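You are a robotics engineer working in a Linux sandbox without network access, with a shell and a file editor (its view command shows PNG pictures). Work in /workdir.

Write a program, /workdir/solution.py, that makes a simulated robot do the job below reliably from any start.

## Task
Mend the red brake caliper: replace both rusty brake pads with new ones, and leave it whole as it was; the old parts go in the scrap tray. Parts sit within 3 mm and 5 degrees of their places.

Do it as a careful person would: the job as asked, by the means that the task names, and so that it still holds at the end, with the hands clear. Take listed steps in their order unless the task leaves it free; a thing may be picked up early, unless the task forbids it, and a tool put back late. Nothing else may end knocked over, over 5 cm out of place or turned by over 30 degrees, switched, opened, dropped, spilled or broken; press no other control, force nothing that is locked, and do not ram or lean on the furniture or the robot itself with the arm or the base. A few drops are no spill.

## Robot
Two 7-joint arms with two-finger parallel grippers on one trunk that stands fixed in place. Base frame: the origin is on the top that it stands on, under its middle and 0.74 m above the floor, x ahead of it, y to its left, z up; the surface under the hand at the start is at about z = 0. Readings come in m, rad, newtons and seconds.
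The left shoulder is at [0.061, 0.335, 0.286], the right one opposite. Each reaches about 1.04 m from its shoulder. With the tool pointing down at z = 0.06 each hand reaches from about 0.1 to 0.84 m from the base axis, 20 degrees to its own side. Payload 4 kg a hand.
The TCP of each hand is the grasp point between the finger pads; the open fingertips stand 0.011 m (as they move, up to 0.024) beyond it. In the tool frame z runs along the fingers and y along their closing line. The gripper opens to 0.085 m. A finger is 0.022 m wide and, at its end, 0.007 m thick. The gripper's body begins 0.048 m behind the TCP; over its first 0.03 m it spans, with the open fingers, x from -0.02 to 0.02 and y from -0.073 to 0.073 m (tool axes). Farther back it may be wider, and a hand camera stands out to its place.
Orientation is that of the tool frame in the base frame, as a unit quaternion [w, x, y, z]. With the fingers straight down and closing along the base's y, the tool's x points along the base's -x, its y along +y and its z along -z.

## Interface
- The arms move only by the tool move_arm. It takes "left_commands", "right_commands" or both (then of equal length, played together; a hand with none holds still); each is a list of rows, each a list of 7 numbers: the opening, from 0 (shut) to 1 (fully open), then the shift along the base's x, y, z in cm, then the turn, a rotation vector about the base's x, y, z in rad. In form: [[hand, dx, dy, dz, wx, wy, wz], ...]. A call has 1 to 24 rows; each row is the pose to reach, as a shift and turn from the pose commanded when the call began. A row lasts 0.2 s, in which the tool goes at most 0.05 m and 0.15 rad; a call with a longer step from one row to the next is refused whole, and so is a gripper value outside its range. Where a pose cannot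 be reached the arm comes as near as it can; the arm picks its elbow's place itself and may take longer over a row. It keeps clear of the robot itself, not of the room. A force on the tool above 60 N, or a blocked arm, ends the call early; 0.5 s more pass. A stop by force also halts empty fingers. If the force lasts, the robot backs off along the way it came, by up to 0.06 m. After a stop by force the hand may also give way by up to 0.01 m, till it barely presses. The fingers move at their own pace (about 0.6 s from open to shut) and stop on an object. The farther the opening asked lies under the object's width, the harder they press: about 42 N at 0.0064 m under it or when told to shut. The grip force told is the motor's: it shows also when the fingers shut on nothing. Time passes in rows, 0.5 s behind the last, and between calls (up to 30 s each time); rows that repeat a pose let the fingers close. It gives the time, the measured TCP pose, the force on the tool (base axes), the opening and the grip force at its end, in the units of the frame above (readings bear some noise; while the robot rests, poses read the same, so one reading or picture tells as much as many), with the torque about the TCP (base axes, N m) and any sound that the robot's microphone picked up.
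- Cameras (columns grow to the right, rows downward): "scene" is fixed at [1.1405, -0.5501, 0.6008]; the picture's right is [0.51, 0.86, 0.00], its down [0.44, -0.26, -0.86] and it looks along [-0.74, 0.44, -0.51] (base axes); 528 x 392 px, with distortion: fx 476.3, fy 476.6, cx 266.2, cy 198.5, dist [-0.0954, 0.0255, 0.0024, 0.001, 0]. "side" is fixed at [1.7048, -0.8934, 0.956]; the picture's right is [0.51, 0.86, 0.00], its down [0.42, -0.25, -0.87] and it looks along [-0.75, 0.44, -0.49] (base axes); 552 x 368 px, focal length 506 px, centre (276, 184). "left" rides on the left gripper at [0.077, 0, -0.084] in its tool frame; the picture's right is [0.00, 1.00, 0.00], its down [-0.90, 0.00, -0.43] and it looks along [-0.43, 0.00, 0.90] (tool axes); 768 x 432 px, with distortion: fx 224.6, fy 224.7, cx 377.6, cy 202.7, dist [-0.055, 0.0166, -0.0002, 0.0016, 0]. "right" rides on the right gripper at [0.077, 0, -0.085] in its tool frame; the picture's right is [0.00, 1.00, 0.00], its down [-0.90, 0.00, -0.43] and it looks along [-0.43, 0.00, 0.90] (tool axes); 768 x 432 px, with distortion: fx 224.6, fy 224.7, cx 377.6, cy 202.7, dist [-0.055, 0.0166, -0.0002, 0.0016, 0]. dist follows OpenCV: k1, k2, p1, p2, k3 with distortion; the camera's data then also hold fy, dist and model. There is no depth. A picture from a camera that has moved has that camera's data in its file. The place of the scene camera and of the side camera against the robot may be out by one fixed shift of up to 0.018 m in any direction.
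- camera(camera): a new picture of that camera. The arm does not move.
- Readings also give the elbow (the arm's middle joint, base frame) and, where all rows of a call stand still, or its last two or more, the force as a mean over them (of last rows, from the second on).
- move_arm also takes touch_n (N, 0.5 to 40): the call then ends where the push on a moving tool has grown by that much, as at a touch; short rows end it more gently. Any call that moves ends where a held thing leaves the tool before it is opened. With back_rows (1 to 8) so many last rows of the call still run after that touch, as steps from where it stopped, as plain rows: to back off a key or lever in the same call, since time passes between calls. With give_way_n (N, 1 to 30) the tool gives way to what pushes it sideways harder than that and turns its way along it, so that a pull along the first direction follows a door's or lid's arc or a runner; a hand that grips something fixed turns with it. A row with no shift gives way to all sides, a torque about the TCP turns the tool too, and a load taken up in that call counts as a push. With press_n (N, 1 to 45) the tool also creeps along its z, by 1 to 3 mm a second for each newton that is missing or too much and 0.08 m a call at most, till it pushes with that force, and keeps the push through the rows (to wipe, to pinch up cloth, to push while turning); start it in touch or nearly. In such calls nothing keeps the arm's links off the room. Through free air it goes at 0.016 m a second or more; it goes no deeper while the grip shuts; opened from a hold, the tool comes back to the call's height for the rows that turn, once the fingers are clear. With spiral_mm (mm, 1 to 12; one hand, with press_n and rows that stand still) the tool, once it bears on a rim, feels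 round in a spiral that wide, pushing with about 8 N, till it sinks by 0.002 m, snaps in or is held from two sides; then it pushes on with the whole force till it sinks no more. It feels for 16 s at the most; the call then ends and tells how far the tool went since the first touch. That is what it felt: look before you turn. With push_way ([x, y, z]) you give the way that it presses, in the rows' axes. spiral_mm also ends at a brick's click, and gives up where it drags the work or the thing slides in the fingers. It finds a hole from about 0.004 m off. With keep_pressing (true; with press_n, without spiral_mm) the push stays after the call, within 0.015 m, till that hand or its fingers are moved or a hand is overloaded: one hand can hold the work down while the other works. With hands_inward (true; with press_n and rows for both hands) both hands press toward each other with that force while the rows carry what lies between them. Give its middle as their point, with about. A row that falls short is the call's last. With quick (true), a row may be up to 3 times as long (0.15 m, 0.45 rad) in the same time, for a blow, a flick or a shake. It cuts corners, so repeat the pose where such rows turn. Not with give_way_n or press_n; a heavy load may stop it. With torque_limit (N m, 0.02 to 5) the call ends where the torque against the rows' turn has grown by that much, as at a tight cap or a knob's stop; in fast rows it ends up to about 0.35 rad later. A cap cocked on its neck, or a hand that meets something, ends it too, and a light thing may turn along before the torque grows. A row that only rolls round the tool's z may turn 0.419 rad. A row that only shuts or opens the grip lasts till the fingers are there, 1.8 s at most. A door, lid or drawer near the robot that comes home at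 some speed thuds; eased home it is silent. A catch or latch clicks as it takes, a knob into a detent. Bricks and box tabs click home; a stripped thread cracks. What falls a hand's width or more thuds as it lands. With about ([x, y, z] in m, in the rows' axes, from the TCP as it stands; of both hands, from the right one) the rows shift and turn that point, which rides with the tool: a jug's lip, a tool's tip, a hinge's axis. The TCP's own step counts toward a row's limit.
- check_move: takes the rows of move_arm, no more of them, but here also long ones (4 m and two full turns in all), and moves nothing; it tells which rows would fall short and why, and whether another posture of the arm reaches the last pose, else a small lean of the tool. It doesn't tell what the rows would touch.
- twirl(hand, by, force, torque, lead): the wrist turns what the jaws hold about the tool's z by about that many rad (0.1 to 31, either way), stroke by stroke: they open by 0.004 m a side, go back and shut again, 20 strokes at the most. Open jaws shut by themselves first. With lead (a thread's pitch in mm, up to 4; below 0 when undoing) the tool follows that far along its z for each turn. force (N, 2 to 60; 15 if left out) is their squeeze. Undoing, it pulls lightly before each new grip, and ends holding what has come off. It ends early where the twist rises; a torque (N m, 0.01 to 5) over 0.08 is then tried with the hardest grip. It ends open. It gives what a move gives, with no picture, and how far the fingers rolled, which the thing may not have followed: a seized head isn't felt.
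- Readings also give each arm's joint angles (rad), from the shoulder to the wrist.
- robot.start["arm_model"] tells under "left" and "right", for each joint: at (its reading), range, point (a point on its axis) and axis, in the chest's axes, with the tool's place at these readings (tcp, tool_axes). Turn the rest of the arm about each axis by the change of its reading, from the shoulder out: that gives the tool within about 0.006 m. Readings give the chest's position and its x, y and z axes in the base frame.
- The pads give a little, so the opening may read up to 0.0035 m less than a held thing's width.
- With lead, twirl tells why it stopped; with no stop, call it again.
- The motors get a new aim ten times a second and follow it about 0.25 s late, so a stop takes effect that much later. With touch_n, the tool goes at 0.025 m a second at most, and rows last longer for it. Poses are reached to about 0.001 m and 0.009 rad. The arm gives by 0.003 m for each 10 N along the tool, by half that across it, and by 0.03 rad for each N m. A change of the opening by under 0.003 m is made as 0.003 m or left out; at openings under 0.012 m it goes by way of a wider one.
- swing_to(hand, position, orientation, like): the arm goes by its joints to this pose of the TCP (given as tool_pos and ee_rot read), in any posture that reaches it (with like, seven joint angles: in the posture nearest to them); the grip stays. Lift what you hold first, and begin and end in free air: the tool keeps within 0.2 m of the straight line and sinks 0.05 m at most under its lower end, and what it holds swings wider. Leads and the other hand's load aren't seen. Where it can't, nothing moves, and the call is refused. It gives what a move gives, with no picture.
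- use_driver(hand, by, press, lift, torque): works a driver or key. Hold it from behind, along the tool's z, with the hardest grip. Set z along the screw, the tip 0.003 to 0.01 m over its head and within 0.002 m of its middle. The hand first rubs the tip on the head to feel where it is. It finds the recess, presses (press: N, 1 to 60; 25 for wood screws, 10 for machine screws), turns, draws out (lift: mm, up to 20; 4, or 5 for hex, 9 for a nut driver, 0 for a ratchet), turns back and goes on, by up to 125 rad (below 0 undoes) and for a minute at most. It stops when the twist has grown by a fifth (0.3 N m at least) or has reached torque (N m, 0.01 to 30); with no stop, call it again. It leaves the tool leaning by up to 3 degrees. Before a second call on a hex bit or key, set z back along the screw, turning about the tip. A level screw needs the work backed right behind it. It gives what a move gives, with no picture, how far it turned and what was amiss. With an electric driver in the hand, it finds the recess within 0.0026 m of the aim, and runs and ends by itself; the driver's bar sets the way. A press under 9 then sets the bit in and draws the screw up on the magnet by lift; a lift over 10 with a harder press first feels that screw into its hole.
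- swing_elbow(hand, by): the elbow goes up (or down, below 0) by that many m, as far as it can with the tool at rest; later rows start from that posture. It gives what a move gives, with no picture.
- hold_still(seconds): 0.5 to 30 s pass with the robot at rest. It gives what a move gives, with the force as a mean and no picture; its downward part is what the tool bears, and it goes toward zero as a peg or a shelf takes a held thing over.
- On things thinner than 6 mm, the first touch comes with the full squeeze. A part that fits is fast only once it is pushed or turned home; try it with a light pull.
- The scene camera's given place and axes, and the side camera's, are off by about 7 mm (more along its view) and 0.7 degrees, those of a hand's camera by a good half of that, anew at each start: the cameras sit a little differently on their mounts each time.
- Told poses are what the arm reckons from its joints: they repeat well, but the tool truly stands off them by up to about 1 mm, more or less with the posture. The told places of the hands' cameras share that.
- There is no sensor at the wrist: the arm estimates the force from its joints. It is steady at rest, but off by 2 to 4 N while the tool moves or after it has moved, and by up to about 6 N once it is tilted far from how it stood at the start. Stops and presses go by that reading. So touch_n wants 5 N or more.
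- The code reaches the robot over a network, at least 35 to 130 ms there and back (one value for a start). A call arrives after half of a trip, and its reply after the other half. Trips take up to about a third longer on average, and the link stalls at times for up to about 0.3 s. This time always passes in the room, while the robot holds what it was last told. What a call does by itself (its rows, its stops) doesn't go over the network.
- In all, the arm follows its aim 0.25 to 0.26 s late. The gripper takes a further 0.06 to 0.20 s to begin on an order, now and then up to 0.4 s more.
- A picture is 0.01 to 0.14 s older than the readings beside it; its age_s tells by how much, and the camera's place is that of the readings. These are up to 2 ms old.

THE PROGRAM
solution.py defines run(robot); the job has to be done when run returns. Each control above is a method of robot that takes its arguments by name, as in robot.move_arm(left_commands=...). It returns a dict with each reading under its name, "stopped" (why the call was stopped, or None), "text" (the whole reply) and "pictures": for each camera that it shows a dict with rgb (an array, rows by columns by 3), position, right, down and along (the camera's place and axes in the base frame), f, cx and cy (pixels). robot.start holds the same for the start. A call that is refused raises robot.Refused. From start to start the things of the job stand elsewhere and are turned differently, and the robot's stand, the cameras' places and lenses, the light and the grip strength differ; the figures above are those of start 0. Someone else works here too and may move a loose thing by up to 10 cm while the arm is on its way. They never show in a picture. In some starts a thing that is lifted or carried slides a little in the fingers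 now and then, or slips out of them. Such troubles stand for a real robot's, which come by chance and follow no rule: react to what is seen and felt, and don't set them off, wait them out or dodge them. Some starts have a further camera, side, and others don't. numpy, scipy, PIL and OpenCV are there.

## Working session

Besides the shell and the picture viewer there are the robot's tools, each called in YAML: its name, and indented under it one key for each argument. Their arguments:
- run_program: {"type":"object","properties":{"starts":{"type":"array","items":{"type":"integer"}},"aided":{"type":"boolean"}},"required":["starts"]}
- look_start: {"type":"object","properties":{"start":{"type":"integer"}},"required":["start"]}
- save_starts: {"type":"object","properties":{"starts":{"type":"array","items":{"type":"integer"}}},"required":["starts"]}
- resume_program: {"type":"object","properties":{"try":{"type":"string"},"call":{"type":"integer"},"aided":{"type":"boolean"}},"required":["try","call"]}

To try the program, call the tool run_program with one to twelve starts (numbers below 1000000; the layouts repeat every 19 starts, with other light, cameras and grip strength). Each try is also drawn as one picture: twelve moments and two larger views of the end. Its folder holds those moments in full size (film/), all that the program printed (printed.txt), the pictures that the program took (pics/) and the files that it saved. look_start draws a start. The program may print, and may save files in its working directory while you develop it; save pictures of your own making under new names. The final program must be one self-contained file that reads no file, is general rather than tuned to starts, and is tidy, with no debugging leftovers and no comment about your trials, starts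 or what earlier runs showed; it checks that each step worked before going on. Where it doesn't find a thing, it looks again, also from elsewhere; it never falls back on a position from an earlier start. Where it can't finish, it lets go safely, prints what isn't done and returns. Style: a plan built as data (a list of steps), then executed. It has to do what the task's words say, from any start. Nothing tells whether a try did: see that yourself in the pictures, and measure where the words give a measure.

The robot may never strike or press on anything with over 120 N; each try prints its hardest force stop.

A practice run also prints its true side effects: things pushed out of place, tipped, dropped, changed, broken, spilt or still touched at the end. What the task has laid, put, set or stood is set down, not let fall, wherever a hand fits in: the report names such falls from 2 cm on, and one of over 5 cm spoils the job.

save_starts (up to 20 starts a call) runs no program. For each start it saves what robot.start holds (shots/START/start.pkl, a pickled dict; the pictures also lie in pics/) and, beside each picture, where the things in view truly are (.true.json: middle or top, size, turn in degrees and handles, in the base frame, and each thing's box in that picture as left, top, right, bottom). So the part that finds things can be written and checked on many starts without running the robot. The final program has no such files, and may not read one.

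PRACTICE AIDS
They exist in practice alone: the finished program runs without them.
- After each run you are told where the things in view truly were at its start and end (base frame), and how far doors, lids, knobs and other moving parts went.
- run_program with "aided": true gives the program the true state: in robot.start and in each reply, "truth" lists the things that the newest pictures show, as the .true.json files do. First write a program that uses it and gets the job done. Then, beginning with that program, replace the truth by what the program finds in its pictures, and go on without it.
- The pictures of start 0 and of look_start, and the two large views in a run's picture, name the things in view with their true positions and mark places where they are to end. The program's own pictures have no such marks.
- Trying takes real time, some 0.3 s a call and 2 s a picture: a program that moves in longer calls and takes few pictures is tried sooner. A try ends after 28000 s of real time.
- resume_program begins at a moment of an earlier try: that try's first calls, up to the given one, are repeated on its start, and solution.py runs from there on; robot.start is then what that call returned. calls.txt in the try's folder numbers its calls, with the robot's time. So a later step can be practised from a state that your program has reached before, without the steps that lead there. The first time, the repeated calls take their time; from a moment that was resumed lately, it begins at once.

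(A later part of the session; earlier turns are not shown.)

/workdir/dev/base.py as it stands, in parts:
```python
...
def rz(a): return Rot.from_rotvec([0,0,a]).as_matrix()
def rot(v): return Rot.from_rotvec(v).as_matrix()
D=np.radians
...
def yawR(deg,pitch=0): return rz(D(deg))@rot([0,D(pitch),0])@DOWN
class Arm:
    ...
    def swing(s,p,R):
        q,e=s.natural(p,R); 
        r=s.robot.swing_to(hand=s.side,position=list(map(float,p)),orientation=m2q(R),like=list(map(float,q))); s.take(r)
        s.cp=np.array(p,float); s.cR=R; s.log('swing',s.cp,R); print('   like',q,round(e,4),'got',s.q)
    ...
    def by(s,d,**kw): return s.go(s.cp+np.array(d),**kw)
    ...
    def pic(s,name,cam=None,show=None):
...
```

```bash
cd /workdir; R=$(ls -d runs/*|tail -1); sed -E 's/ m \[[^]]*\]//; s/ +/ /g' $R/printed.txt | cut -c1-150 | head -135
```

```text
swing [ 0.35 -0.4 0.3 ] err [-0.3 0. 0. ] rot [1. 2. 3.] f [-1.4 1.3 1.1] w 0.0851 0.0 6.6 
 like [-0.2529 -0.0017 -0.0115 1.8861 -0. 1.2571 2.3359] 0.0 got [-0.052, -0.005, 0.188, 1.89, 0.002, 1.258, 2.337]
go [ 0.429 -0.135 0.13 ] err [ 0. 0.4 -0.4] rot [1. 1. 3.] f [ 0.1 -0.2 0.8] w 0.0061 39.9 12.9 
go [ 0.429 -0.135 0.16 ] err [-0.2 -0.1 -0.3] rot [1. 1. 1.] f [ 0.5 -1.1 -0.6] w 0.0061 40.8 15.1 ['heard: pop']
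go [0.3 0.15 0.38] err [ 0. 0.1 -0.3] rot [0. 3. 3.] f [0.2 0.1 0.5] w 0.0061 40.2 20.4 
 T c pin clip [0.3, 0.15, 0.356] 0.0 0 [0.339, 0.373]
go [ 0.523 -0.1625 0.113 ] err [-0.5 0.6 -0.1] rot [ 6. 0. -2.] f [-1.8 1.1 3.3] w 0.0109 41.8 26.6 
 slide s 2.3 lag 9.2 e [ 0. 0.7 -0.6] r [ 2. 22. 2.] df [-15. -0.6 3.5] 
 slide s 15.5 lag 8.0 e [ 0. 0.5 -0.4] r [2. 6. 0.] df [-15.5 1.5 2.6] 
 slide s 28.0 lag 7.5 e [ 0. 0.4 -1. ] r [-6. 2. 2.] df [-12.1 1.5 0.5] 
 slide s 40.0 lag 7.5 e [ 0. 0. -1.1] r [-2. 0. -6.] df [-12.5 -1.5 -1.9] 
 slide s 51.6 lag 7.9 e [ 0. 0.3 -0.8] r [ 6. -2. 6.] df [-12.9 -0.1 0. ] 
 slide s 64.3 lag 7.2 e [ 0. -0.4 -0.2] r [-2. -4. -2.] df [-12.2 0.1 -1.6] 
 slide s 76.3 lag 7.2 e [ 0. 0. -0.2] r [-2. 0. -2.] df [-14.4 1.1 -0.6] 
 slide s 80.4 lag 6.8 e [0. 0. 0.5] r [-2. -4. -2.] df [-13.6 0.3 -2.9] 
go [ 0.6034 -0.1625 0.113 ] err [ 0. -0.3 0.2] rot [-2. 0. -6.] f [-3.5 2. 0.4] w 0.0109 41.9 36.4 
 T q0 pad pin [0.552, -0.163, 0.096] -96.0 90 [0.09, 0.102]
 T q0 pad pin [0.472, -0.108, 0.096] -92.0 90 [0.09, 0.101]
go [ 0.6034 -0.1625 0.113 ] err [ 0. -0.2 0.2] rot [-2. 0. -4.] f [-3.5 1.4 0.4] w 0.0259 0.1 37.6 
 T q1 pad pin [0.551, -0.163, 0.084] -175.0 105 [0.065, 0.103]
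 T q1 pad pin [0.472, -0.108, 0.096] -92.0 90 [0.09, 0.101]
go [ 0.523 -0.1075 0.113 ] err [ 0.2 -0.3 0.7] rot [-2. -0. -4.] f [ 0.3 -0.1 2.3] w 0.0109 42.3 42.1 
 slide s 2.5 lag 9.7 e [0. 0.1 0.2] r [-8. 26. 2.] df [-19.1 -2.5 5.8] 
 slide s 13.8 lag 10.4 e [0. 0.3 0.3] r [4. 8. 6.] df [-20.8 -0.9 6.5] 
 slide s 27.9 lag 8.3 e [ 0. 0.4 -1.5] r [ 0. -2. 2.] df [-14.3 -1.9 5.4] 
 slide s 37.6 lag 10.6 e [ 0. 0.7 -2.2] r [-2. 0. 4.] df [-18.4 -0.9 2.3] 
 slide s 51.5 lag 8.7 e [ 0. 0.3 -1.4] r [ 2. -6. -2.] df [-17.2 3.8 -1.4] 
 slide s 62.6 lag 9.6 e [ 0. -0.1 -0.2] r [ 2. 4. -4.] df [-18. 2.1 -0.8] 
 slide s 71.3 lag 12.9 e [ 0. 0.7 -0.6] r [-2. 8. 4.] df [-22.2 0.5 -1.2] 
 slide s 76.9 lag 16.0 e [ 0. 1.1 -1.3] r [-2. 16. 2.] df [-28.2 0.2 0.8] 
 slide s 105.2 lag -9.2 e [ 0. -3.8 8.5] r [ 4. -68. -20.] df [-1.1 -0.8 1. ] stopped in row 3 (right hand): the held thing left the tool; the command
go [ 0.6282 -0.1075 0.113 ] err [-0.5 -0.4 0.2] rot [-2. 4. -4.] f [-4.7 0.3 2.6] w 0.0 32.1 53.4 
 T q0 pad pin [0.551, -0.163, 0.084] -175.0 105 [0.065, 0.103]
 T q0 pad pin [0.542, -0.107, 0.096] -105.0 91 [0.09, 0.102]
go [ 0.6282 -0.1075 0.113 ] err [-0.5 -0.4 0.1] rot [-2. 4. -4.] f [-4.8 0.3 2.9] w 0.0259 0.0 54.7 
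 T q1 pad pin [0.551, -0.163, 0.084] -175.0 105 [0.065, 0.103]
 T q1 pad pin [0.542, -0.107, 0.096] -105.0 91 [0.09, 0.102]
go [ 0.47 -0.135 0.118] err [-0.4 -0.1 -0.1] rot [-2. 4. -4.] f [-0.3 1.7 2.9] w 0.0141 41.9 59.7 
go [ 0.47 -0.135 0.168] err [ 0.1 -0.1 0.5] rot [-2. 2. -4.] f [-2.2 1.4 -1.3] w 0.0141 42.2 60.7 
go [ 0.36 -0.27 0.17] err [ 0. -0.1 -0.1] rot [-0. 2. -4.] f [-2.5 1.6 3.7] w 0.0141 41.3 62.5 
go [ 0.36 -0.27 0.045] err [-0.3 0.1 0.1] rot [-0. 4. -2.] f [-0.5 0.2 2.2] w 0.0141 41.7 64.1 
 T s2 cross spring [0.361, -0.27, 0.023] 1.0 0 [0.011, 0.035]
go [ 0.36 -0.27 0.015] err [-0.4 -0.4 18.7] rot [-2. 4. -2.] f [-1.6 1. 4.5] w 0.0141 41.7 stopped in row 8 (right hand): the force on the tool change
go [ 0.3596 -0.2704 0.0337] err [0.2 0. 0. ] rot [-0. -0. -2.] f [-1.4 0.9 4.1] w 0.0296 0.0 67.3 
go [ 0.4935 -0.135 0.104 ] err [ 0.7 0.6 -0.3] rot [-0. -4. 4.] f [-2.3 -0.2 3.7] w 0.0851 0.2 72.2 
go [ 0.4935 -0.135 0.104 ] err [0.8 0.3 2.7] rot [ 2. -10. 4.] f [0.9 1.2 4.8] w 0.0712 42.1 73.8 
go [ 0.4935 -0.135 0.184 ] err [ 4.8 0. -60.6] rot [10. 34. -2.] f [-8.4 -2. 36.8] w 0.0707 40.4 stopped in row 8 (right hand): the force on the tool 
 T d01 rusty brake pad [0.447, -0.135, 0.072] 0.0 0 [0.04, 0.105]
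 T d01 rusty brake pad [0.478, -0.135, 0.092] 180.0 47 [0.067, 0.117]
go [ 0.7584 -0.1073 0.1072] err [ -4.2 0.7 -13.8] rot [-2. 21. -8.] f [-3.3 1.4 0. ] w 0.0712 40.1 80.2 ['stops so far: 1, the hardest at 101 N']
 T d02 rusty brake pad [0.448, -0.135, 0.072] 0.0 0 [0.04, 0.105]
 T d02 rusty brake pad [0.743, -0.104, 0.062] 159.0 39 [0.034, 0.09]
go [ 0.7584 -0.1073 0.0372] err [-4.1 0.8 8.3] rot [-4. 20. -4.] f [-2.8 1.9 2.1] w 0.0 33.1 stopped in row 5 (right hand): the held thing left the to
go [ 0.7485 -0.1024 0.0471] err [-0.4 -0.2 0.6] rot [0. 1. 0.] f [0. 1.4 3.3] w 0.0 33.9 83.8 ['stops so far: 1, the hardest at 101 N']
go [ 0.7424 -0.0994 0.037 ] err [0.4 0.3 1.4] rot [-0. -2. 0.] f [-0.6 0.3 5. ] w 0.0 33.8 85.0 ['stops so far: 1, the hardest at 101 N']
go [ 0.7383 -0.0974 0.0258] err [ 4.1 -1.6 12.2] rot [ -1. -15. -1.] f [-0.4 -2.8 16.8] w 0.0 32.1 86.2 ['stops so far: 1, the hardest at 101 N']
 T d03 rusty brake pad [0.448, -0.135, 0.072] 0.0 0 [0.04, 0.105]
 T d03 rusty brake pad [0.735, -0.115, 0.008] 150.0 90 [0.004, 0.012]
 T d03 scrap tray [0.729, -0.093, 0.015] -26.0 0 [0.0, 0.03]
go [ 0.7383 -0.0974 0.0258] err [ 3.8 -1.7 12.2] rot [ -3. -12. 0.] f [-2.8 1.3 2.1] w 0.0851 0.0 88.8 ['stops so far: 1, the hardest at 101 N']
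 T d04 rusty brake pad [0.448, -0.135, 0.072] 0.0 0 [0.04, 0.105]
 T d04 rusty brake pad [0.741, -0.105, 0.008] 163.0 90 [0.004, 0.012]
 T d04 scrap tray [0.729, -0.093, 0.015] -26.0 0 [0.0, 0.03]
go [ 0.4465 -0.135 0.104 ] err [-0.2 0. -0.1] rot [-0. -2. 0.] f [-2.4 1. 3.1] w 0.0851 0.0 98.9 ['stops so far: 1, the hardest at 101 N']
go [ 0.4465 -0.135 0.104 ] err [0.2 0.5 2.7] rot [-2. -2. 2.] f [-1. 7. 7.5] w 0.0712 41.1 100.7 ['stops so far: 1, the hardest at 101 N']
go [ 0.4465 -0.135 0.184 ] err [ 1.3 0.6 -77.1] rot [-12. -4. -2.] f [ 3.2 2.4 -3.7] w 0.0712 42.1 stopped in row 5 (right hand): the force on the too
 T d11 rusty brake pad [0.452, -0.135, 0.072] 0.0 1 [0.04, 0.105]
 T d11 rusty brake pad [0.741, -0.105, 0.008] 163.0 90 [0.004, 0.012]
go [ 0.6997 -0.0789 0.1081] err [ 0.1 -0.2 -0.4] rot [ 1. 2. -2.] f [-2.3 1.3 3. ] w 0.0 34.2 105.9 ['stops so far: 2, the hardest at 101 N']
 T d12 rusty brake pad [0.449, -0.135, 0.072] 2.0 0 [0.04, 0.105]
 T d12 rusty brake pad [0.741, -0.105, 0.008] 163.0 90 [0.004, 0.012]
go [ 0.6997 -0.0789 0.0381] err [-0.1 0.1 -0.7] rot [ 0. -0. -2.] f [-2. 0.2 4.2] w 0.0 33.7 110.6 ['stops so far: 2, the hardest at 101 N']
go [ 0.6896 -0.074 0.0479] err [0.3 0.2 0.2] rot [ 0. -0. -2.] f [-0.8 1.2 1.8] w 0.0 34.0 111.8 ['stops so far: 2, the hardest at 101 N']
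go [ 0.6835 -0.071 0.0378] err [-0.3 0.4 -0.3] rot [ 0. -0. -2.] f [-2.1 1.3 2.1] w 0.0 33.6 113.0 ['stops so far: 2, the hardest at 101 N']
go [ 0.6795 -0.069 0.0266] err [ 1.5 -0.4 3.8] rot [ 2. -4. -1.] f [-2.5 -1.1 8.9] w 0.0 34.0 114.2 ['stops so far: 2, the hardest at 101 N']
 T d13 rusty brake pad [0.449, -0.135, 0.072] 2.0 0 [0.04, 0.105]
 T d13 rusty brake pad [0.741, -0.105, 0.008] 157.0 90 [0.004, 0.012]
 T d13 scrap tray [0.729, -0.093, 0.015] -26.0 0 [0.0, 0.03]
go [ 0.6795 -0.069 0.0266] err [ 0.9 -0.4 3.9] rot [-0. -4. -2.] f [-2.5 0.8 2.7] w 0.0851 0.0 116.5 ['stops so far: 2, the hardest at 101 N']
 T d14 rusty brake pad [0.449, -0.135, 0.072] 2.0 0 [0.04, 0.105]
 T d14 rusty brake pad [0.741, -0.105, 0.008] -87.0 90 [0.004, 0.012]
 T d14 scrap tray [0.729, -0.093, 0.015] -26.0 0 [0.0, 0.03]
go [ 0.257 -0.155 0.068] err [-0.3 0.3 -1. ] rot [-4. -0. 4.] f [-0.8 -0.1 3.6] w 0.0851 0.1 124.7 ['stops so far: 2, the hardest at 101 N']
go [ 0.257 -0.155 0.068] err [0.3 0.3 2.1] rot [ 2. -2. 2.] f [-3.6 0.6 7.6] w 0.0707 41.3 126.4 ['stops so far: 2, the hardest at 101 N']
go [ 0.257 -0.155 0.118] err [ 0.2 0.6 -0. ] rot [2. 0. 4.] f [-3.1 1.2 -0.4] w 0.0707 41.6 128.0 ['stops so far: 2, the hardest at 101 N']
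go [ 0.287 -0.155 0.198] err [-0.4 -0.6 0.4] rot [2. 0. 2.] f [-1.1 -0.5 -1.4] w 0.0707 41.5 129.2 ['stops so far: 2, the hardest at 101 N']
 T n00 new brake pad [0.198, -0.155, 0.036] 0.0 0 [0.004, 0.069]
 T n00 new brake pad [0.292, -0.156, 0.165] 0.0 0 [0.132, 0.197]
go [ 0.4465 -0.135 0.2 ] err [ 0. 0.4 -0.1] rot [2. 0. 2.] f [-1.1 1.7 1. ] w 0.0707 41.5 131.3 ['stops so far: 2, the hardest at 101 N']
go [ 0.4475 -0.135 0.172 ] err [-0.3 -0.2 -0.5] rot [2. 0. 2.] f [-1.8 1.6 -0.6] w 0.0707 41.2 132.1 ['stops so far: 2, the hardest at 101 N']
 T n01 new brake pad [0.198, -0.155, 0.036] 0.0 0 [0.004, 0.069]
 T n01 new brake pad [0.452, -0.135, 0.138] 0.0 0 [0.105, 0.171]
go [ 0.4465 -0.135 0.1 ] err [ 1.4 -0.3 71.2] rot [2. 0. 2.] f [-2. 0.4 0.9] w 0.0707 41.5 stopped in row 3 (right hand): the force on the tool change
 T n02 new brake pad [0.198, -0.155, 0.036] 0.0 0 [0.004, 0.069]
 T n02 new brake pad [0.453, -0.135, 0.138] 0.0 0 [0.105, 0.17]
go [ 0.4479 -0.1353 0.1712] err [-0.5 0.4 0.2] rot [0. 0. 0.] f [-1.5 0.1 2.7] w 0.0851 0.0 134.3 ['stops so far: 2, the hardest at 101 N']
 T n03 new brake pad [0.198, -0.155, 0.036] 0.0 0 [0.004, 0.069]
 T n03 new brake pad [0.459, -0.137, 0.102] 0.0 29 [0.067, 0.138]
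go [ 0.193 -0.155 0.068] err [-0.8 1.3 -0.1] rot [-0. 4. -0.] f [-2.6 0.4 2.5] w 0.0851 0.0 143.4 ['stops so far: 2, the hardest at 101 N']
go [ 0.193 -0.155 0.068] err [-0.4 0.7 2.3] rot [ 2. -2. 2.] f [-2. -1.3 10.3] w 0.0707 41.7 145.2 ['stops so far: 2, the hardest at 101 N']
go [ 0.193 -0.155 0.118] err [-1. 0.5 0.1] rot [-4. -0. -0.] f [-1.6 1.8 -1. ] w 0.0707 41.5 146.8 ['stops so far: 2, the hardest at 101 N']
go [ 0.223 -0.155 0.198] err [-1.1 0.9 0.5] rot [-4. -0. -0.] f [-4.1 0.2 0.1] w 0.0707 41.6 148.0 ['stops so far: 2, the hardest at 101 N']
 T n10 new brake pad [0.227, -0.154, 0.165] 0.0 0 [0.132, 0.197]
 T n10 new brake pad [0.459, -0.137, 0.102] 0.0 29 [0.067, 0.138]
go [ 0.4 -0.135 0.2 ] err [-0.5 0.8 0. ] rot [-0. 3. -6.] f [-3.8 -0.1 0.8] w 0.0707 41.5 151.5 ['stops so far: 2, the hardest at 101 N']
go [ 0.4935 -0.135 0.2 ] err [-0.8 0.6 -0.2] rot [ 4. 2. -4.] f [-2. 1. -0.1] w 0.0707 41.8 154.9 ['stops so far: 2, the hardest at 101 N']
go [ 0.4925 -0.135 0.172 ] err [-0.4 0. -0.7] rot [ 2. 2. -6.] f [-0.7 0.4 0.7] w 0.0707 41.9 155.7 ['stops so far: 2, the hardest at 101 N']
 T n11 new brake pad [0.486, -0.135, 0.137] 180.0 0 [0.105, 0.17]
 T n11 new brake pad [0.459, -0.137, 0.102] 0.0 29 [0.067, 0.138]
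go [ 0.4935 -0.135 0.1 ] err [-1.7 0.5 64.4] rot [ 8. 2. -6.] f [-1.9 -0.7 -1. ] w 0.0707 42.0 stopped in row 5 (right hand): the force on the tool ch
 T n12 new brake pad [0.486, -0.135, 0.13] 180.0 0 [0.098, 0.163]
 T n12 new brake pad [0.459, -0.137, 0.102] 0.0 29 [0.067, 0.138]
go [ 0.4918 -0.1345 0.1644] err [0. 0. 0.2] rot [0. 0. 0.] f [-1.6 -0.9 1.3] w 0.0851 0.0 158.4 ['stops so far: 2, the hardest at 101 N']
 T n13 new brake pad [0.477, -0.139, 0.098] 175.0 26 [0.057, 0.139]
 T n13 new brake pad [0.457, -0.138, 0.102] 0.0 13 [0.065, 0.14]
go [ 0.362 -0.27 0.0345] err [ 0.1 -0.1 -0.1] rot [-6. -2. 4.] f [-2.8 0. 3.4] w 0.0141 41.7 165.1 ['stops so far: 2, the hardest at 101 N']
go [ 0.362 -0.27 0.1645] err [-0.1 -0.3 0.5] rot [-6. -2. 4.] f [-1.5 1.3 0.1] w 0.0141 41.6 166.7 ['stops so far: 2, the hardest at 101 N']
go [ 0.47 -0.135 0.16 ] err [-0.2 0.3 -0.3] rot [-6. 2. 4.] f [-5.4 -0.7 3.9] w 0.0141 41.5 168.5 ['stops so far: 2, the hardest at 101 N']
 T s4 cross spring [0.469, -0.135, 0.137] 0.0 0 [0.125, 0.149]
go [ 0.47 -0.135 0.112] err [-0.1 0.6 46.8] rot [-6. -0. 4.] f [-2.6 1.6 1.2] w 0.0141 41.5 stopped in row 3 (right hand): the force on the tool chang
go [ 0.4699 -0.1344 0.1588] err [ 0.2 -1.1 0.2] rot [0. 0. 0.] f [-1.9 0.9 2.4] w 0.0256 0.1 170.7 ['stops so far: 2, the hardest at 101 N']
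 T s5 cross spring [0.468, -0.135, 0.126] -1.0 4 [0.112, 0.14]
go [ 0.6047 -0.163 0.0872] err [ 0.3 -0.6 0.1] rot [3. 1. 4.] f [-1.4 1.4 2.1] w 0.0112 41.8 176.8 ['stops so far: 2, the hardest at 101 N']
go [ 0.6035 -0.1625 0.113 ] err [ 0.3 -0.7 -0.2] rot [-2. -4. -4.] f [-0.5 2.9 -0.2] w 0.0109 42.1 178.8 ['stops so far: 2, the hardest at 101 N']
 T q2 pad pin [0.552, -0.163, 0.096] -104.0 90 [0.09, 0.102]
 T q2 pad pin [0.542, -0.108, 0.094] -137.0 93 [0.085, 0.102]
 slide s 3.0 lag 8.7 e [ 0. -2.3 2.6] r [ 0. -22. -12.] df [16.6 -0.1 -0.4] 
 slide s 11.4 lag 12.3 e [ 0. -1.2 2.1] r [ 2. -16. -4.] df [23. -0.3 3. ] 
 slide s 23.0 lag 12.7 e [ 0. -0.2 -0.1] r [ 0. -6. 2.] df [24.8 1.2 2.1] 
 slide s 40.0 lag 7.7 e [ 0. 0.6 -1.9] r [-2. 14. 4.] df [15.9 0.2 1.2] 
 slide s 47.9 lag 11.8 e [ 0. 0.5 -0.5] r [ 4. -6. -2.] df [23.3 -1.6 -0.5] 
 slide s 59.8 lag 11.9 e [0. 0.3 0.8] r [-4. -2. -4.] df [24.2 0.2 1.6] 
 slide s 71.6 lag 12.1 e [0. 0.4 0.8] r [2. 0. 0.] df [22.7 1.6 1.9] 
 slide s 83.6 lag 12.1 e [0. 0.6 0.9] r [ 2. -2. 2.] df [22.4 1.6 1.3] 
 slide s 83.9 lag 13.7 e [0. 0.6 0.9] r [2. 0. 2.] df [25.2 2.2 2.7] 
```

```bash
cd /workdir; cat > dev/e6.py <<'EOF'
def heard(A): return ' '.join(l for l in A.r['text'].split('\n') if 'heard' in l)
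def slide(A,p1,R,seg=0.012,gain=0.8,maxlag=0.013,home=False):
    p0=A.cp.copy(); u=np.array(p1)-p0; Ln=np.linalg.norm(u); u/=Ln
    c=np.zeros(3); w=np.zeros(3); s=0; f0=A.f.copy(); ca=0.004; out=[]
    for it in range(30):
        s=(A.p-p0)@u
        if s>Ln-0.0007: break
        t=min(Ln,s+seg); ahead=t+ca
        A.go(p0+u*ahead+c,rot(w)@R,step=0.006,quiet=True,touch_n=30)
        e=A.p-p0; s2=e@u; e-=u*s2; er=Rot.from_matrix(A.R@R.T).as_rotvec()
        out.append('%.0f/%.0f/%.0fN%s%s'%(s2*1e3,(ahead-s2)*1e3,(A.f-f0)@u,heard(A),'STOP' if A.r['stopped'] else ''))
        if A.r['stopped'] and 'left' in A.r['stopped']: break
        lag=ahead-s2
        if it>0 and lag>ca+0.003 and (lag>0.009):
            if home and s2>Ln-0.006: break
            base=p0+u*(s2+ca+0.003)+c
            for d in ([0,0,-1.5],[0,0,1.5],[0,1.5,0],[0,-1.5,0],[0,0,-3],[0,0,3],[0,3,0],[0,-3,0]):
                A.go(base+np.array(d)*1e-3,quiet=True); s3=(A.p-p0)@u
                out.append('w%s:%.1f/%.0fN'%(d[1:],s3*1e3,(A.f-f0)@u))
                if s3>s2+0.0015: break
            else: break
            continue
        c-=gain*e; w-=gain*er; ca=min(lag,maxlag)
    s=(A.p-p0)@u
    A.go(p0+u*s,R,quiet=True); print('  slide',' '.join(out))
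def find(A,name,cam='right'):
    A.pic('tmp',cam=cam); return [t for t in A.truth if t['name']==name]
def inhand(A,name,tag):
    A.pic(tag); ts=[t for t in A.truth if t['name']==name]
    if not ts: print(tag,'not seen'); return
    t=min(ts,key=lambda t:np.linalg.norm(np.array(t['centre'])-A.p))
    print(tag,'t',A.r['time_s'],name,t['centre'],t['yaw'],t['tilt'],'tool',np.round(A.R.T@(np.array(t['centre'])-A.p)*1e3,1),'w',A.width)
    return t
def run(robot):
    A=Arm(robot,'right'); L=Arm(robot,'left'); Q=dict(quiet=True)
    _go=A.go
    def go(*a,**k):
        r=_go(*a,**k)
        if r['stopped'] and 'asked' not in r['stopped']: print('!!',r['time_s'],A.p,r['stopped'][:70],heard(A))
        return r
    A.go=go
    L.go([0.35,0.2,0.42],**Q)
    A.go([0.4,-0.3,0.36],**Q); A.swing([0.40,-0.28,0.34],yawR(-90))
    A.go([0.429,-0.135,0.17],grip=0.3,**Q); A.go([0.429,-0.135,0.130],**Q); A.go(grip=0,**Q); inhand(A,'pin clip','c0')
    A.by([0,0,0.03],step=0.004,touch_n=30,**Q); A.go([0.40,-0.28,0.16],**Q); A.go([0.40,-0.28,0.05],**Q); inhand(A,'pin clip','c1')
    A.by([0,0,-0.03],step=0.002,touch_n=5,**Q); A.go(grip=0.3,**Q); A.by([0,0,0.06],**Q); inhand(A,'pin clip','c2'); A.by([0,0,0.08],**Q)
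    for y in (-0.1625,-0.1075):
        A.go([0.523,y,0.16],yawR(0),grip=0.026/0.085,**Q); A.go([0.523,y,0.113],**Q); A.go(grip=0,**Q)
        slide(A,[0.523+0.081,y,0.113],yawR(0)); inhand(A,'pad pin','q0'); A.go(grip=0.3,**Q); A.by([0,0,0.05],**Q); t=inhand(A,'pad pin','q1')
        if t['centre'][0]<0.548 or t['centre'][2]<0.07: return
    A.go([0.47,-0.135,0.17],**Q); A.go([0.47,-0.135,0.118],**Q); A.go(grip=0,**Q); inhand(A,'cross spring','s0')
    A.by([0,0,0.04],touch_n=10,**Q); A.go([0.31,-0.27,0.16],**Q); A.go([0.31,-0.27,0.045],**Q); inhand(A,'cross spring','s1'); A.by([0,0,-0.03],step=0.002,touch_n=5,**Q); A.go(grip=0.3,**Q); A.by([0,0,0.13],**Q)
    for k,x in enumerate((0.4925,0.4475)):
        A.go([x,-0.135,0.18],yawR(-90),grip=0.24,**Q); A.go([x,-0.135,0.101],**Q); A.go(grip=0,**Q); inhand(A,'rusty brake pad',f'd{k}0')
        A.by([0,0,0.075],step=0.01,touch_n=15,**Q)
        if A.r['stopped']: return
        t=find(A,'scrap','scene')[0]; ty=t['yaw']; u=rz(D(ty))[:,0]; c=np.array(t['top'])
        R=rz(D(ty))@rot([0,-D(45),0])@yawR(-90); b=c+u*(0.0 if k else 0.066); g=b-R[:,2]*0.064
        A.go([0.6,-0.16,0.18],**Q); A.go(g+[0,0,0.06],R,**Q); A.go(g+[0,0,0.012],**Q); inhand(A,'rusty brake pad',f'd{k}1'); A.by([0,0,-0.03],step=0.002,touch_n=5)
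        A.go(grip=0.22,**Q); A.go(A.cp-R[:,2]*0.04,step=0.01,**Q); A.by([0,0,0.08],**Q); inhand(A,'rusty brake pad',f'd{k}2'); A.go([0.58,-0.16,0.2],yawR(-90),**Q)
    for k,(x,yaw) in enumerate(((0.4515,-90),(0.4885,-270))):
        A.go([0.3,-0.16,0.2],yawR(-90),grip=0.35,**Q)
        t=[t for t in find(A,'new brake pad') if t['centre'][2]<0.05][-1]; c=np.array(t['centre']); print('  rack',t['centre'],t['yaw'],t['tilt'])
        A.go(c+[0,0,0.1],**Q); A.go([c[0],c[1],0.064],**Q); A.go(grip=0,**Q); inhand(A,'new brake pad',f'n{k}0'); A.by([0,0,0.04],step=0.01,touch_n=15,**Q); A.by([0.03,0,0.08],**Q)
        if k: A.go([0.4,-0.135,0.185],yawR(-180),**Q)
        A.go([x,-0.135,0.185],yawR(yaw),**Q); A.go([x,-0.135,0.172],**Q); inhand(A,'new brake pad',f'n{k}1'); A.go([x,-0.135,0.094],step=0.004,touch_n=8); inhand(A,'new brake pad',f'n{k}2')
        if A.p[2]>0.108: return
        A.go([x,-0.135,0.094],step=0.001,touch_n=15); A.go(grip=0.3,**Q); A.by([0,0,0.08],**Q); inhand(A,'new brake pad',f'n{k}3')
        if k: A.go([0.4,-0.2,0.185],yawR(-180),**Q); A.go([0.35,-0.25,0.185],yawR(-90),**Q)
    t=find(A,'cross spring')[0]; c=np.array(t['centre'])
    A.go([c[0],c[1],0.17],yawR(t['yaw']),grip=0.3,**Q); A.go([c[0],c[1],0.0345],**Q); A.go(grip=0,**Q); inhand(A,'cross spring','s3'); A.by([0,0,0.12],**Q); A.go([0.47,-0.135,0.15],yawR(0),**Q); inhand(A,'cross spring','s4'); A.go([0.47,-0.135,0.112],step=0.004,touch_n=8); A.go(grip=0.3,**Q); A.by([0,0,0.05],**Q); inhand(A,'cross spring','s5')
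    for y in (-0.1625,-0.1075):
        A.go([0.6,y,0.17],**Q)
        t=min(find(A,'pad pin'),key=lambda t:abs(t['centre'][1]-y)); a=D(abs(t['tilt']-90)); c=np.array(t['centre'])
        R=yawR(0,np.degrees(a)); u=-R[:,0]; tip=c-u*0.052; piv=tip+u*0.008
        g=tip+u*0.103-R[:,2]*0.017
        A.go(g+[0,0,0.04],R,grip=0.3,**Q); A.go(g,R,**Q); A.go(grip=0,**Q); A.go([piv[0]+0.095,y,0.113],yawR(0),step=0.004,**Q); inhand(A,'pad pin','q2')
        slide(A,[0.520,y,0.113],yawR(0),home=True); A.go(grip=0.3,**Q); A.by([0,0,0.06],**Q); inhand(A,'pad pin','q3')
    A.go([0.42,-0.25,0.18],yawR(-90),**Q)
    t=find(A,'pin clip')[0]; c=np.array(t['centre']); print('  clip',t['centre'],t['yaw'],t['tilt'])
    if t['tilt']>5: return
    A.go(c+[0,0,0.08],yawR(t['yaw']-90),**Q); A.go(c+[0,0,0.024],**Q); A.go(grip=0,**Q); inhand(A,'pin clip','c3'); A.by([0,0,0.12],**Q)
    A.go([0.429,-0.135,0.16],yawR(-90),**Q); inhand(A,'pin clip','c4'); A.go([0.429,-0.135,0.145],**Q); A.go([0.429,-0.135,0.120],step=0.002,touch_n=25); inhand(A,'pin clip','c5'); A.go(grip=0.3,**Q); A.by([0,0,0.1],**Q); inhand(A,'pin clip','c6')
EOF
cat dev/base.py dev/kin.py dev/e6.py > solution.py
```

```text
(no output)
```

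run_program:
  starts: [0]
  aided: true

```text
start 0: the program ran to its end; ended at 130 s after 103 calls; force stops 0; side effects: bc pad right is still touched; picture: runs/007_start0/film.png
truly, at the start (base frame, m): new brake pad middle [0.198, -0.155, 0.036], turned 0.0 degrees; new brake pad middle [0.262, -0.155, 0.036], turned 0.0 degrees; cross spring middle [0.47, -0.135, 0.095], turned 0.0 degrees; pad pin middle [0.472, -0.162, 0.096], turned -92.0 degrees; pad pin middle [0.472, -0.108, 0.096], turned -92.0 degrees; pin clip middle [0.429, -0.135, 0.106], turned 0.0 degrees; rusty brake pad middle [0.448, -0.135, 0.072], turned 0.0 degrees; rusty brake pad middle [0.492, -0.135, 0.072], turned 180.0 degrees; scrap top [0.729, -0.093, 0.004], turned -26.0 degrees; leaflet middle [0.569, 0.152, 0.133], turned -4.0 degrees; scrap tray middle [0.729, -0.093, 0.015], turned -26.0 degrees
truly, at the end (base frame, m): new brake pad middle [0.198, -0.155, 0.036], turned 0.0 degrees; new brake pad middle [0.451, -0.134, 0.137], turned 0.0 degrees; cross spring middle [0.31, -0.27, 0.012], turned 0.0 degrees; pad pin middle [0.553, -0.163, 0.088], turned -179.0 degrees; pad pin middle [0.553, -0.108, 0.096], turned 90.0 degrees; pin clip middle [0.416, -0.28, 0.003], turned 0.0 degrees; rusty brake pad middle [0.703, -0.08, 0.008], turned -24.0 degrees; rusty brake pad middle [0.762, -0.109, 0.008], turned -29.0 degrees; scrap top [0.729, -0.093, 0.004], turned -26.0 degrees; leaflet middle [0.569, 0.152, 0.133], turned -4.0 degrees; scrap tray middle [0.729, -0.093, 0.015], turned -26.0 degrees
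8] 0.0 got [0.223, 0.077, 0.086, 1.674, -0.003, 1.389, 1.436]
c0 t 13.8 pin clip [0.429, -0.135, 0.106] 0.0 0 tool [-0.2  0.1 24.1] w 0.0061
c1 t 19.1 pin clip [0.399, -0.28, 0.026] 0.0 0 tool [ 0.  -0.2 23.7] w 0.0061
c2 t 23.0 pin clip [0.416, -0.28, 0.003] 0.0 90 tool [ 0.  15.7 98.2] w 0.0259
  slide 9/7/-12N 21/7/-12N 33/7/-10N 44/8/-14N 57/7/-11N 69/7/-13N 82/6/-12N
q0 t 39.0 pad pin [0.553, -0.163, 0.096] -57.0 90 tool [51.6 -0.7 17.2] w 0.0109
q1 t 41.1 pad pin [0.553, -0.163, 0.088] -179.0 99 tool [51.3 -1.  74.5] w 0.0253
  slide 7/9/-16N 19/9/-17N 31/9/-17N 44/8/-14N 55/9/-17N 67/8/-15N 80/8/-14N 81/7/-12N
q0 t 55.0 pad pin [0.553, -0.108, 0.096] 89.0 90 tool [51.5 -0.7 17.5] w 0.0109
q1 t 57.2 pad pin [0.553, -0.108, 0.096] 90.0 90 tool [51.2 -0.7 66.3] w 0.0253
s0 t 61.0 cross spring [0.47, -0.135, 0.095] 0.0 0 tool [-0.2 -0.9 23. ] w 0.0141
s1 t 66.8 cross spring [0.31, -0.27, 0.022] 0.0 0 tool [ 0.4 -0.4 22.7] w 0.0141
d00 t 77.5 rusty brake pad [0.492, -0.135, 0.072] 180.0 0 tool [ 0.6  0.3 29.4] w 0.008
d01 t 86.0 rusty brake pad [0.766, -0.111, 0.041] 154.0 45 tool [ 0.4 -0.1 29.4] w 0.008
go [ 0.7476 -0.1021  0.0313] err [-0.2 -0.9 18.4] rot [ 2. -5. -2.] f [-2.4  1.   4. ] m [ 0.2  -0.06  0.06] w 0.008 41.8 stopped in row 8 (right hand): the force on the tool changed by as much as was asked; the commanded pose now l 88.3 
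d02 t 92.1 rusty brake pad [0.762, -0.109, 0.008] -30.0 90 tool [  0.1 -75.8 137.7] w 0.0184
d10 t 98.3 rusty brake pad [0.447, -0.135, 0.072] 0.0 0 tool [-0.3 -0.7 29.5] w 0.008
d11 t 107.4 rusty brake pad [0.707, -0.082, 0.04] -26.0 45 tool [ 0.1 -0.4 29.6] w 0.008
go [ 0.6883 -0.0732  0.0313] err [ 0.4  0.8 19. ] rot [ 3. -2. -0.] f [-3.1 -0.2  2.8] m [ 0.16 -0.34  0.28] w 0.008 41.7 stopped in row 8 (right hand): the force on the tool changed by as much as was asked; the commanded pose now l 109.7 
d12 t 113.4 rusty brake pad [0.703, -0.08, 0.008] -24.0 90 tool [  1.  -75.2 138.6] w 0.0184
  rack [0.262, -0.155, 0.036] 0.0 0
n00 t 121.9 new brake pad [0.261, -0.155, 0.037] 0.0 1 tool [ 0.9 -0.6 27. ] w 0.0147
n01 t 128.1 new brake pad [0.451, -0.134, 0.144] 0.0 1 tool [ 1.8  0.1 28.1] w 0.0147
go [ 0.4515 -0.135   0.094 ] err [-0.2 -0.5 70.5] rot [-0. -0.  6.] f [-1.7  0.3 -0.8] m [-0.08 -0.36  0.02] w 0.0147 41.6 stopped in row 5 (right hand): the force on the tool changed by as much as was asked; the commanded pose now l 129.7 
n02 t 129.7 new brake pad [0.451, -0.134, 0.137] 0.0 1 tool [ 1.5 -0.3 27.5] w 0.0147
```

```bash
cd /workdir; R=$(ls -d runs/*|tail -1); sed -E 's/ m \[[^]]*\]//; s/ +/ /g' $R/printed.txt | cut -c1-330 | head -42
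```

```text
swing [ 0.4 -0.28 0.34] err [-0.6 0.1 -0.2] rot [-1. -4. 3.] f [-1.6 -0.7 4.7] w 0.0851 0.1 9.2 
 like [ 0.1341 0.0815 -0.0089 1.667 0.0007 1.393 1.4278] 0.0 got [0.223, 0.077, 0.086, 1.674, -0.003, 1.389, 1.436]
c0 t 13.8 pin clip [0.429, -0.135, 0.106] 0.0 0 tool [-0.2 0.1 24.1] w 0.0061
c1 t 19.1 pin clip [0.399, -0.28, 0.026] 0.0 0 tool [ 0. -0.2 23.7] w 0.0061
c2 t 23.0 pin clip [0.416, -0.28, 0.003] 0.0 90 tool [ 0. 15.7 98.2] w 0.0259
 slide 9/7/-12N 21/7/-12N 33/7/-10N 44/8/-14N 57/7/-11N 69/7/-13N 82/6/-12N
q0 t 39.0 pad pin [0.553, -0.163, 0.096] -57.0 90 tool [51.6 -0.7 17.2] w 0.0109
q1 t 41.1 pad pin [0.553, -0.163, 0.088] -179.0 99 tool [51.3 -1. 74.5] w 0.0253
 slide 7/9/-16N 19/9/-17N 31/9/-17N 44/8/-14N 55/9/-17N 67/8/-15N 80/8/-14N 81/7/-12N
q0 t 55.0 pad pin [0.553, -0.108, 0.096] 89.0 90 tool [51.5 -0.7 17.5] w 0.0109
q1 t 57.2 pad pin [0.553, -0.108, 0.096] 90.0 90 tool [51.2 -0.7 66.3] w 0.0253
s0 t 61.0 cross spring [0.47, -0.135, 0.095] 0.0 0 tool [-0.2 -0.9 23. ] w 0.0141
s1 t 66.8 cross spring [0.31, -0.27, 0.022] 0.0 0 tool [ 0.4 -0.4 22.7] w 0.0141
d00 t 77.5 rusty brake pad [0.492, -0.135, 0.072] 180.0 0 tool [ 0.6 0.3 29.4] w 0.008
d01 t 86.0 rusty brake pad [0.766, -0.111, 0.041] 154.0 45 tool [ 0.4 -0.1 29.4] w 0.008
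go [ 0.7476 -0.1021 0.0313] err [-0.2 -0.9 18.4] rot [ 2. -5. -2.] f [-2.4 1. 4. ] w 0.008 41.8 stopped in row 8 (right hand): the force on the tool changed by as much as was asked; the commanded pose now l 88.3 
d02 t 92.1 rusty brake pad [0.762, -0.109, 0.008] -30.0 90 tool [ 0.1 -75.8 137.7] w 0.0184
d10 t 98.3 rusty brake pad [0.447, -0.135, 0.072] 0.0 0 tool [-0.3 -0.7 29.5] w 0.008
d11 t 107.4 rusty brake pad [0.707, -0.082, 0.04] -26.0 45 tool [ 0.1 -0.4 29.6] w 0.008
go [ 0.6883 -0.0732 0.0313] err [ 0.4 0.8 19. ] rot [ 3. -2. -0.] f [-3.1 -0.2 2.8] w 0.008 41.7 stopped in row 8 (right hand): the force on the tool changed by as much as was asked; the commanded pose now l 109.7 
d12 t 113.4 rusty brake pad [0.703, -0.08, 0.008] -24.0 90 tool [ 1. -75.2 138.6] w 0.0184
 rack [0.262, -0.155, 0.036] 0.0 0
n00 t 121.9 new brake pad [0.261, -0.155, 0.037] 0.0 1 tool [ 0.9 -0.6 27. ] w 0.0147
n01 t 128.1 new brake pad [0.451, -0.134, 0.144] 0.0 1 tool [ 1.8 0.1 28.1] w 0.0147
go [ 0.4515 -0.135 0.094 ] err [-0.2 -0.5 70.5] rot [-0. -0. 6.] f [-1.7 0.3 -0.8] w 0.0147 41.6 stopped in row 5 (right hand): the force on the tool changed by as much as was asked; the commanded pose now l 129.7 
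n02 t 129.7 new brake pad [0.451, -0.134, 0.137] 0.0 1 tool [ 1.5 -0.3 27.5] w 0.0147
```

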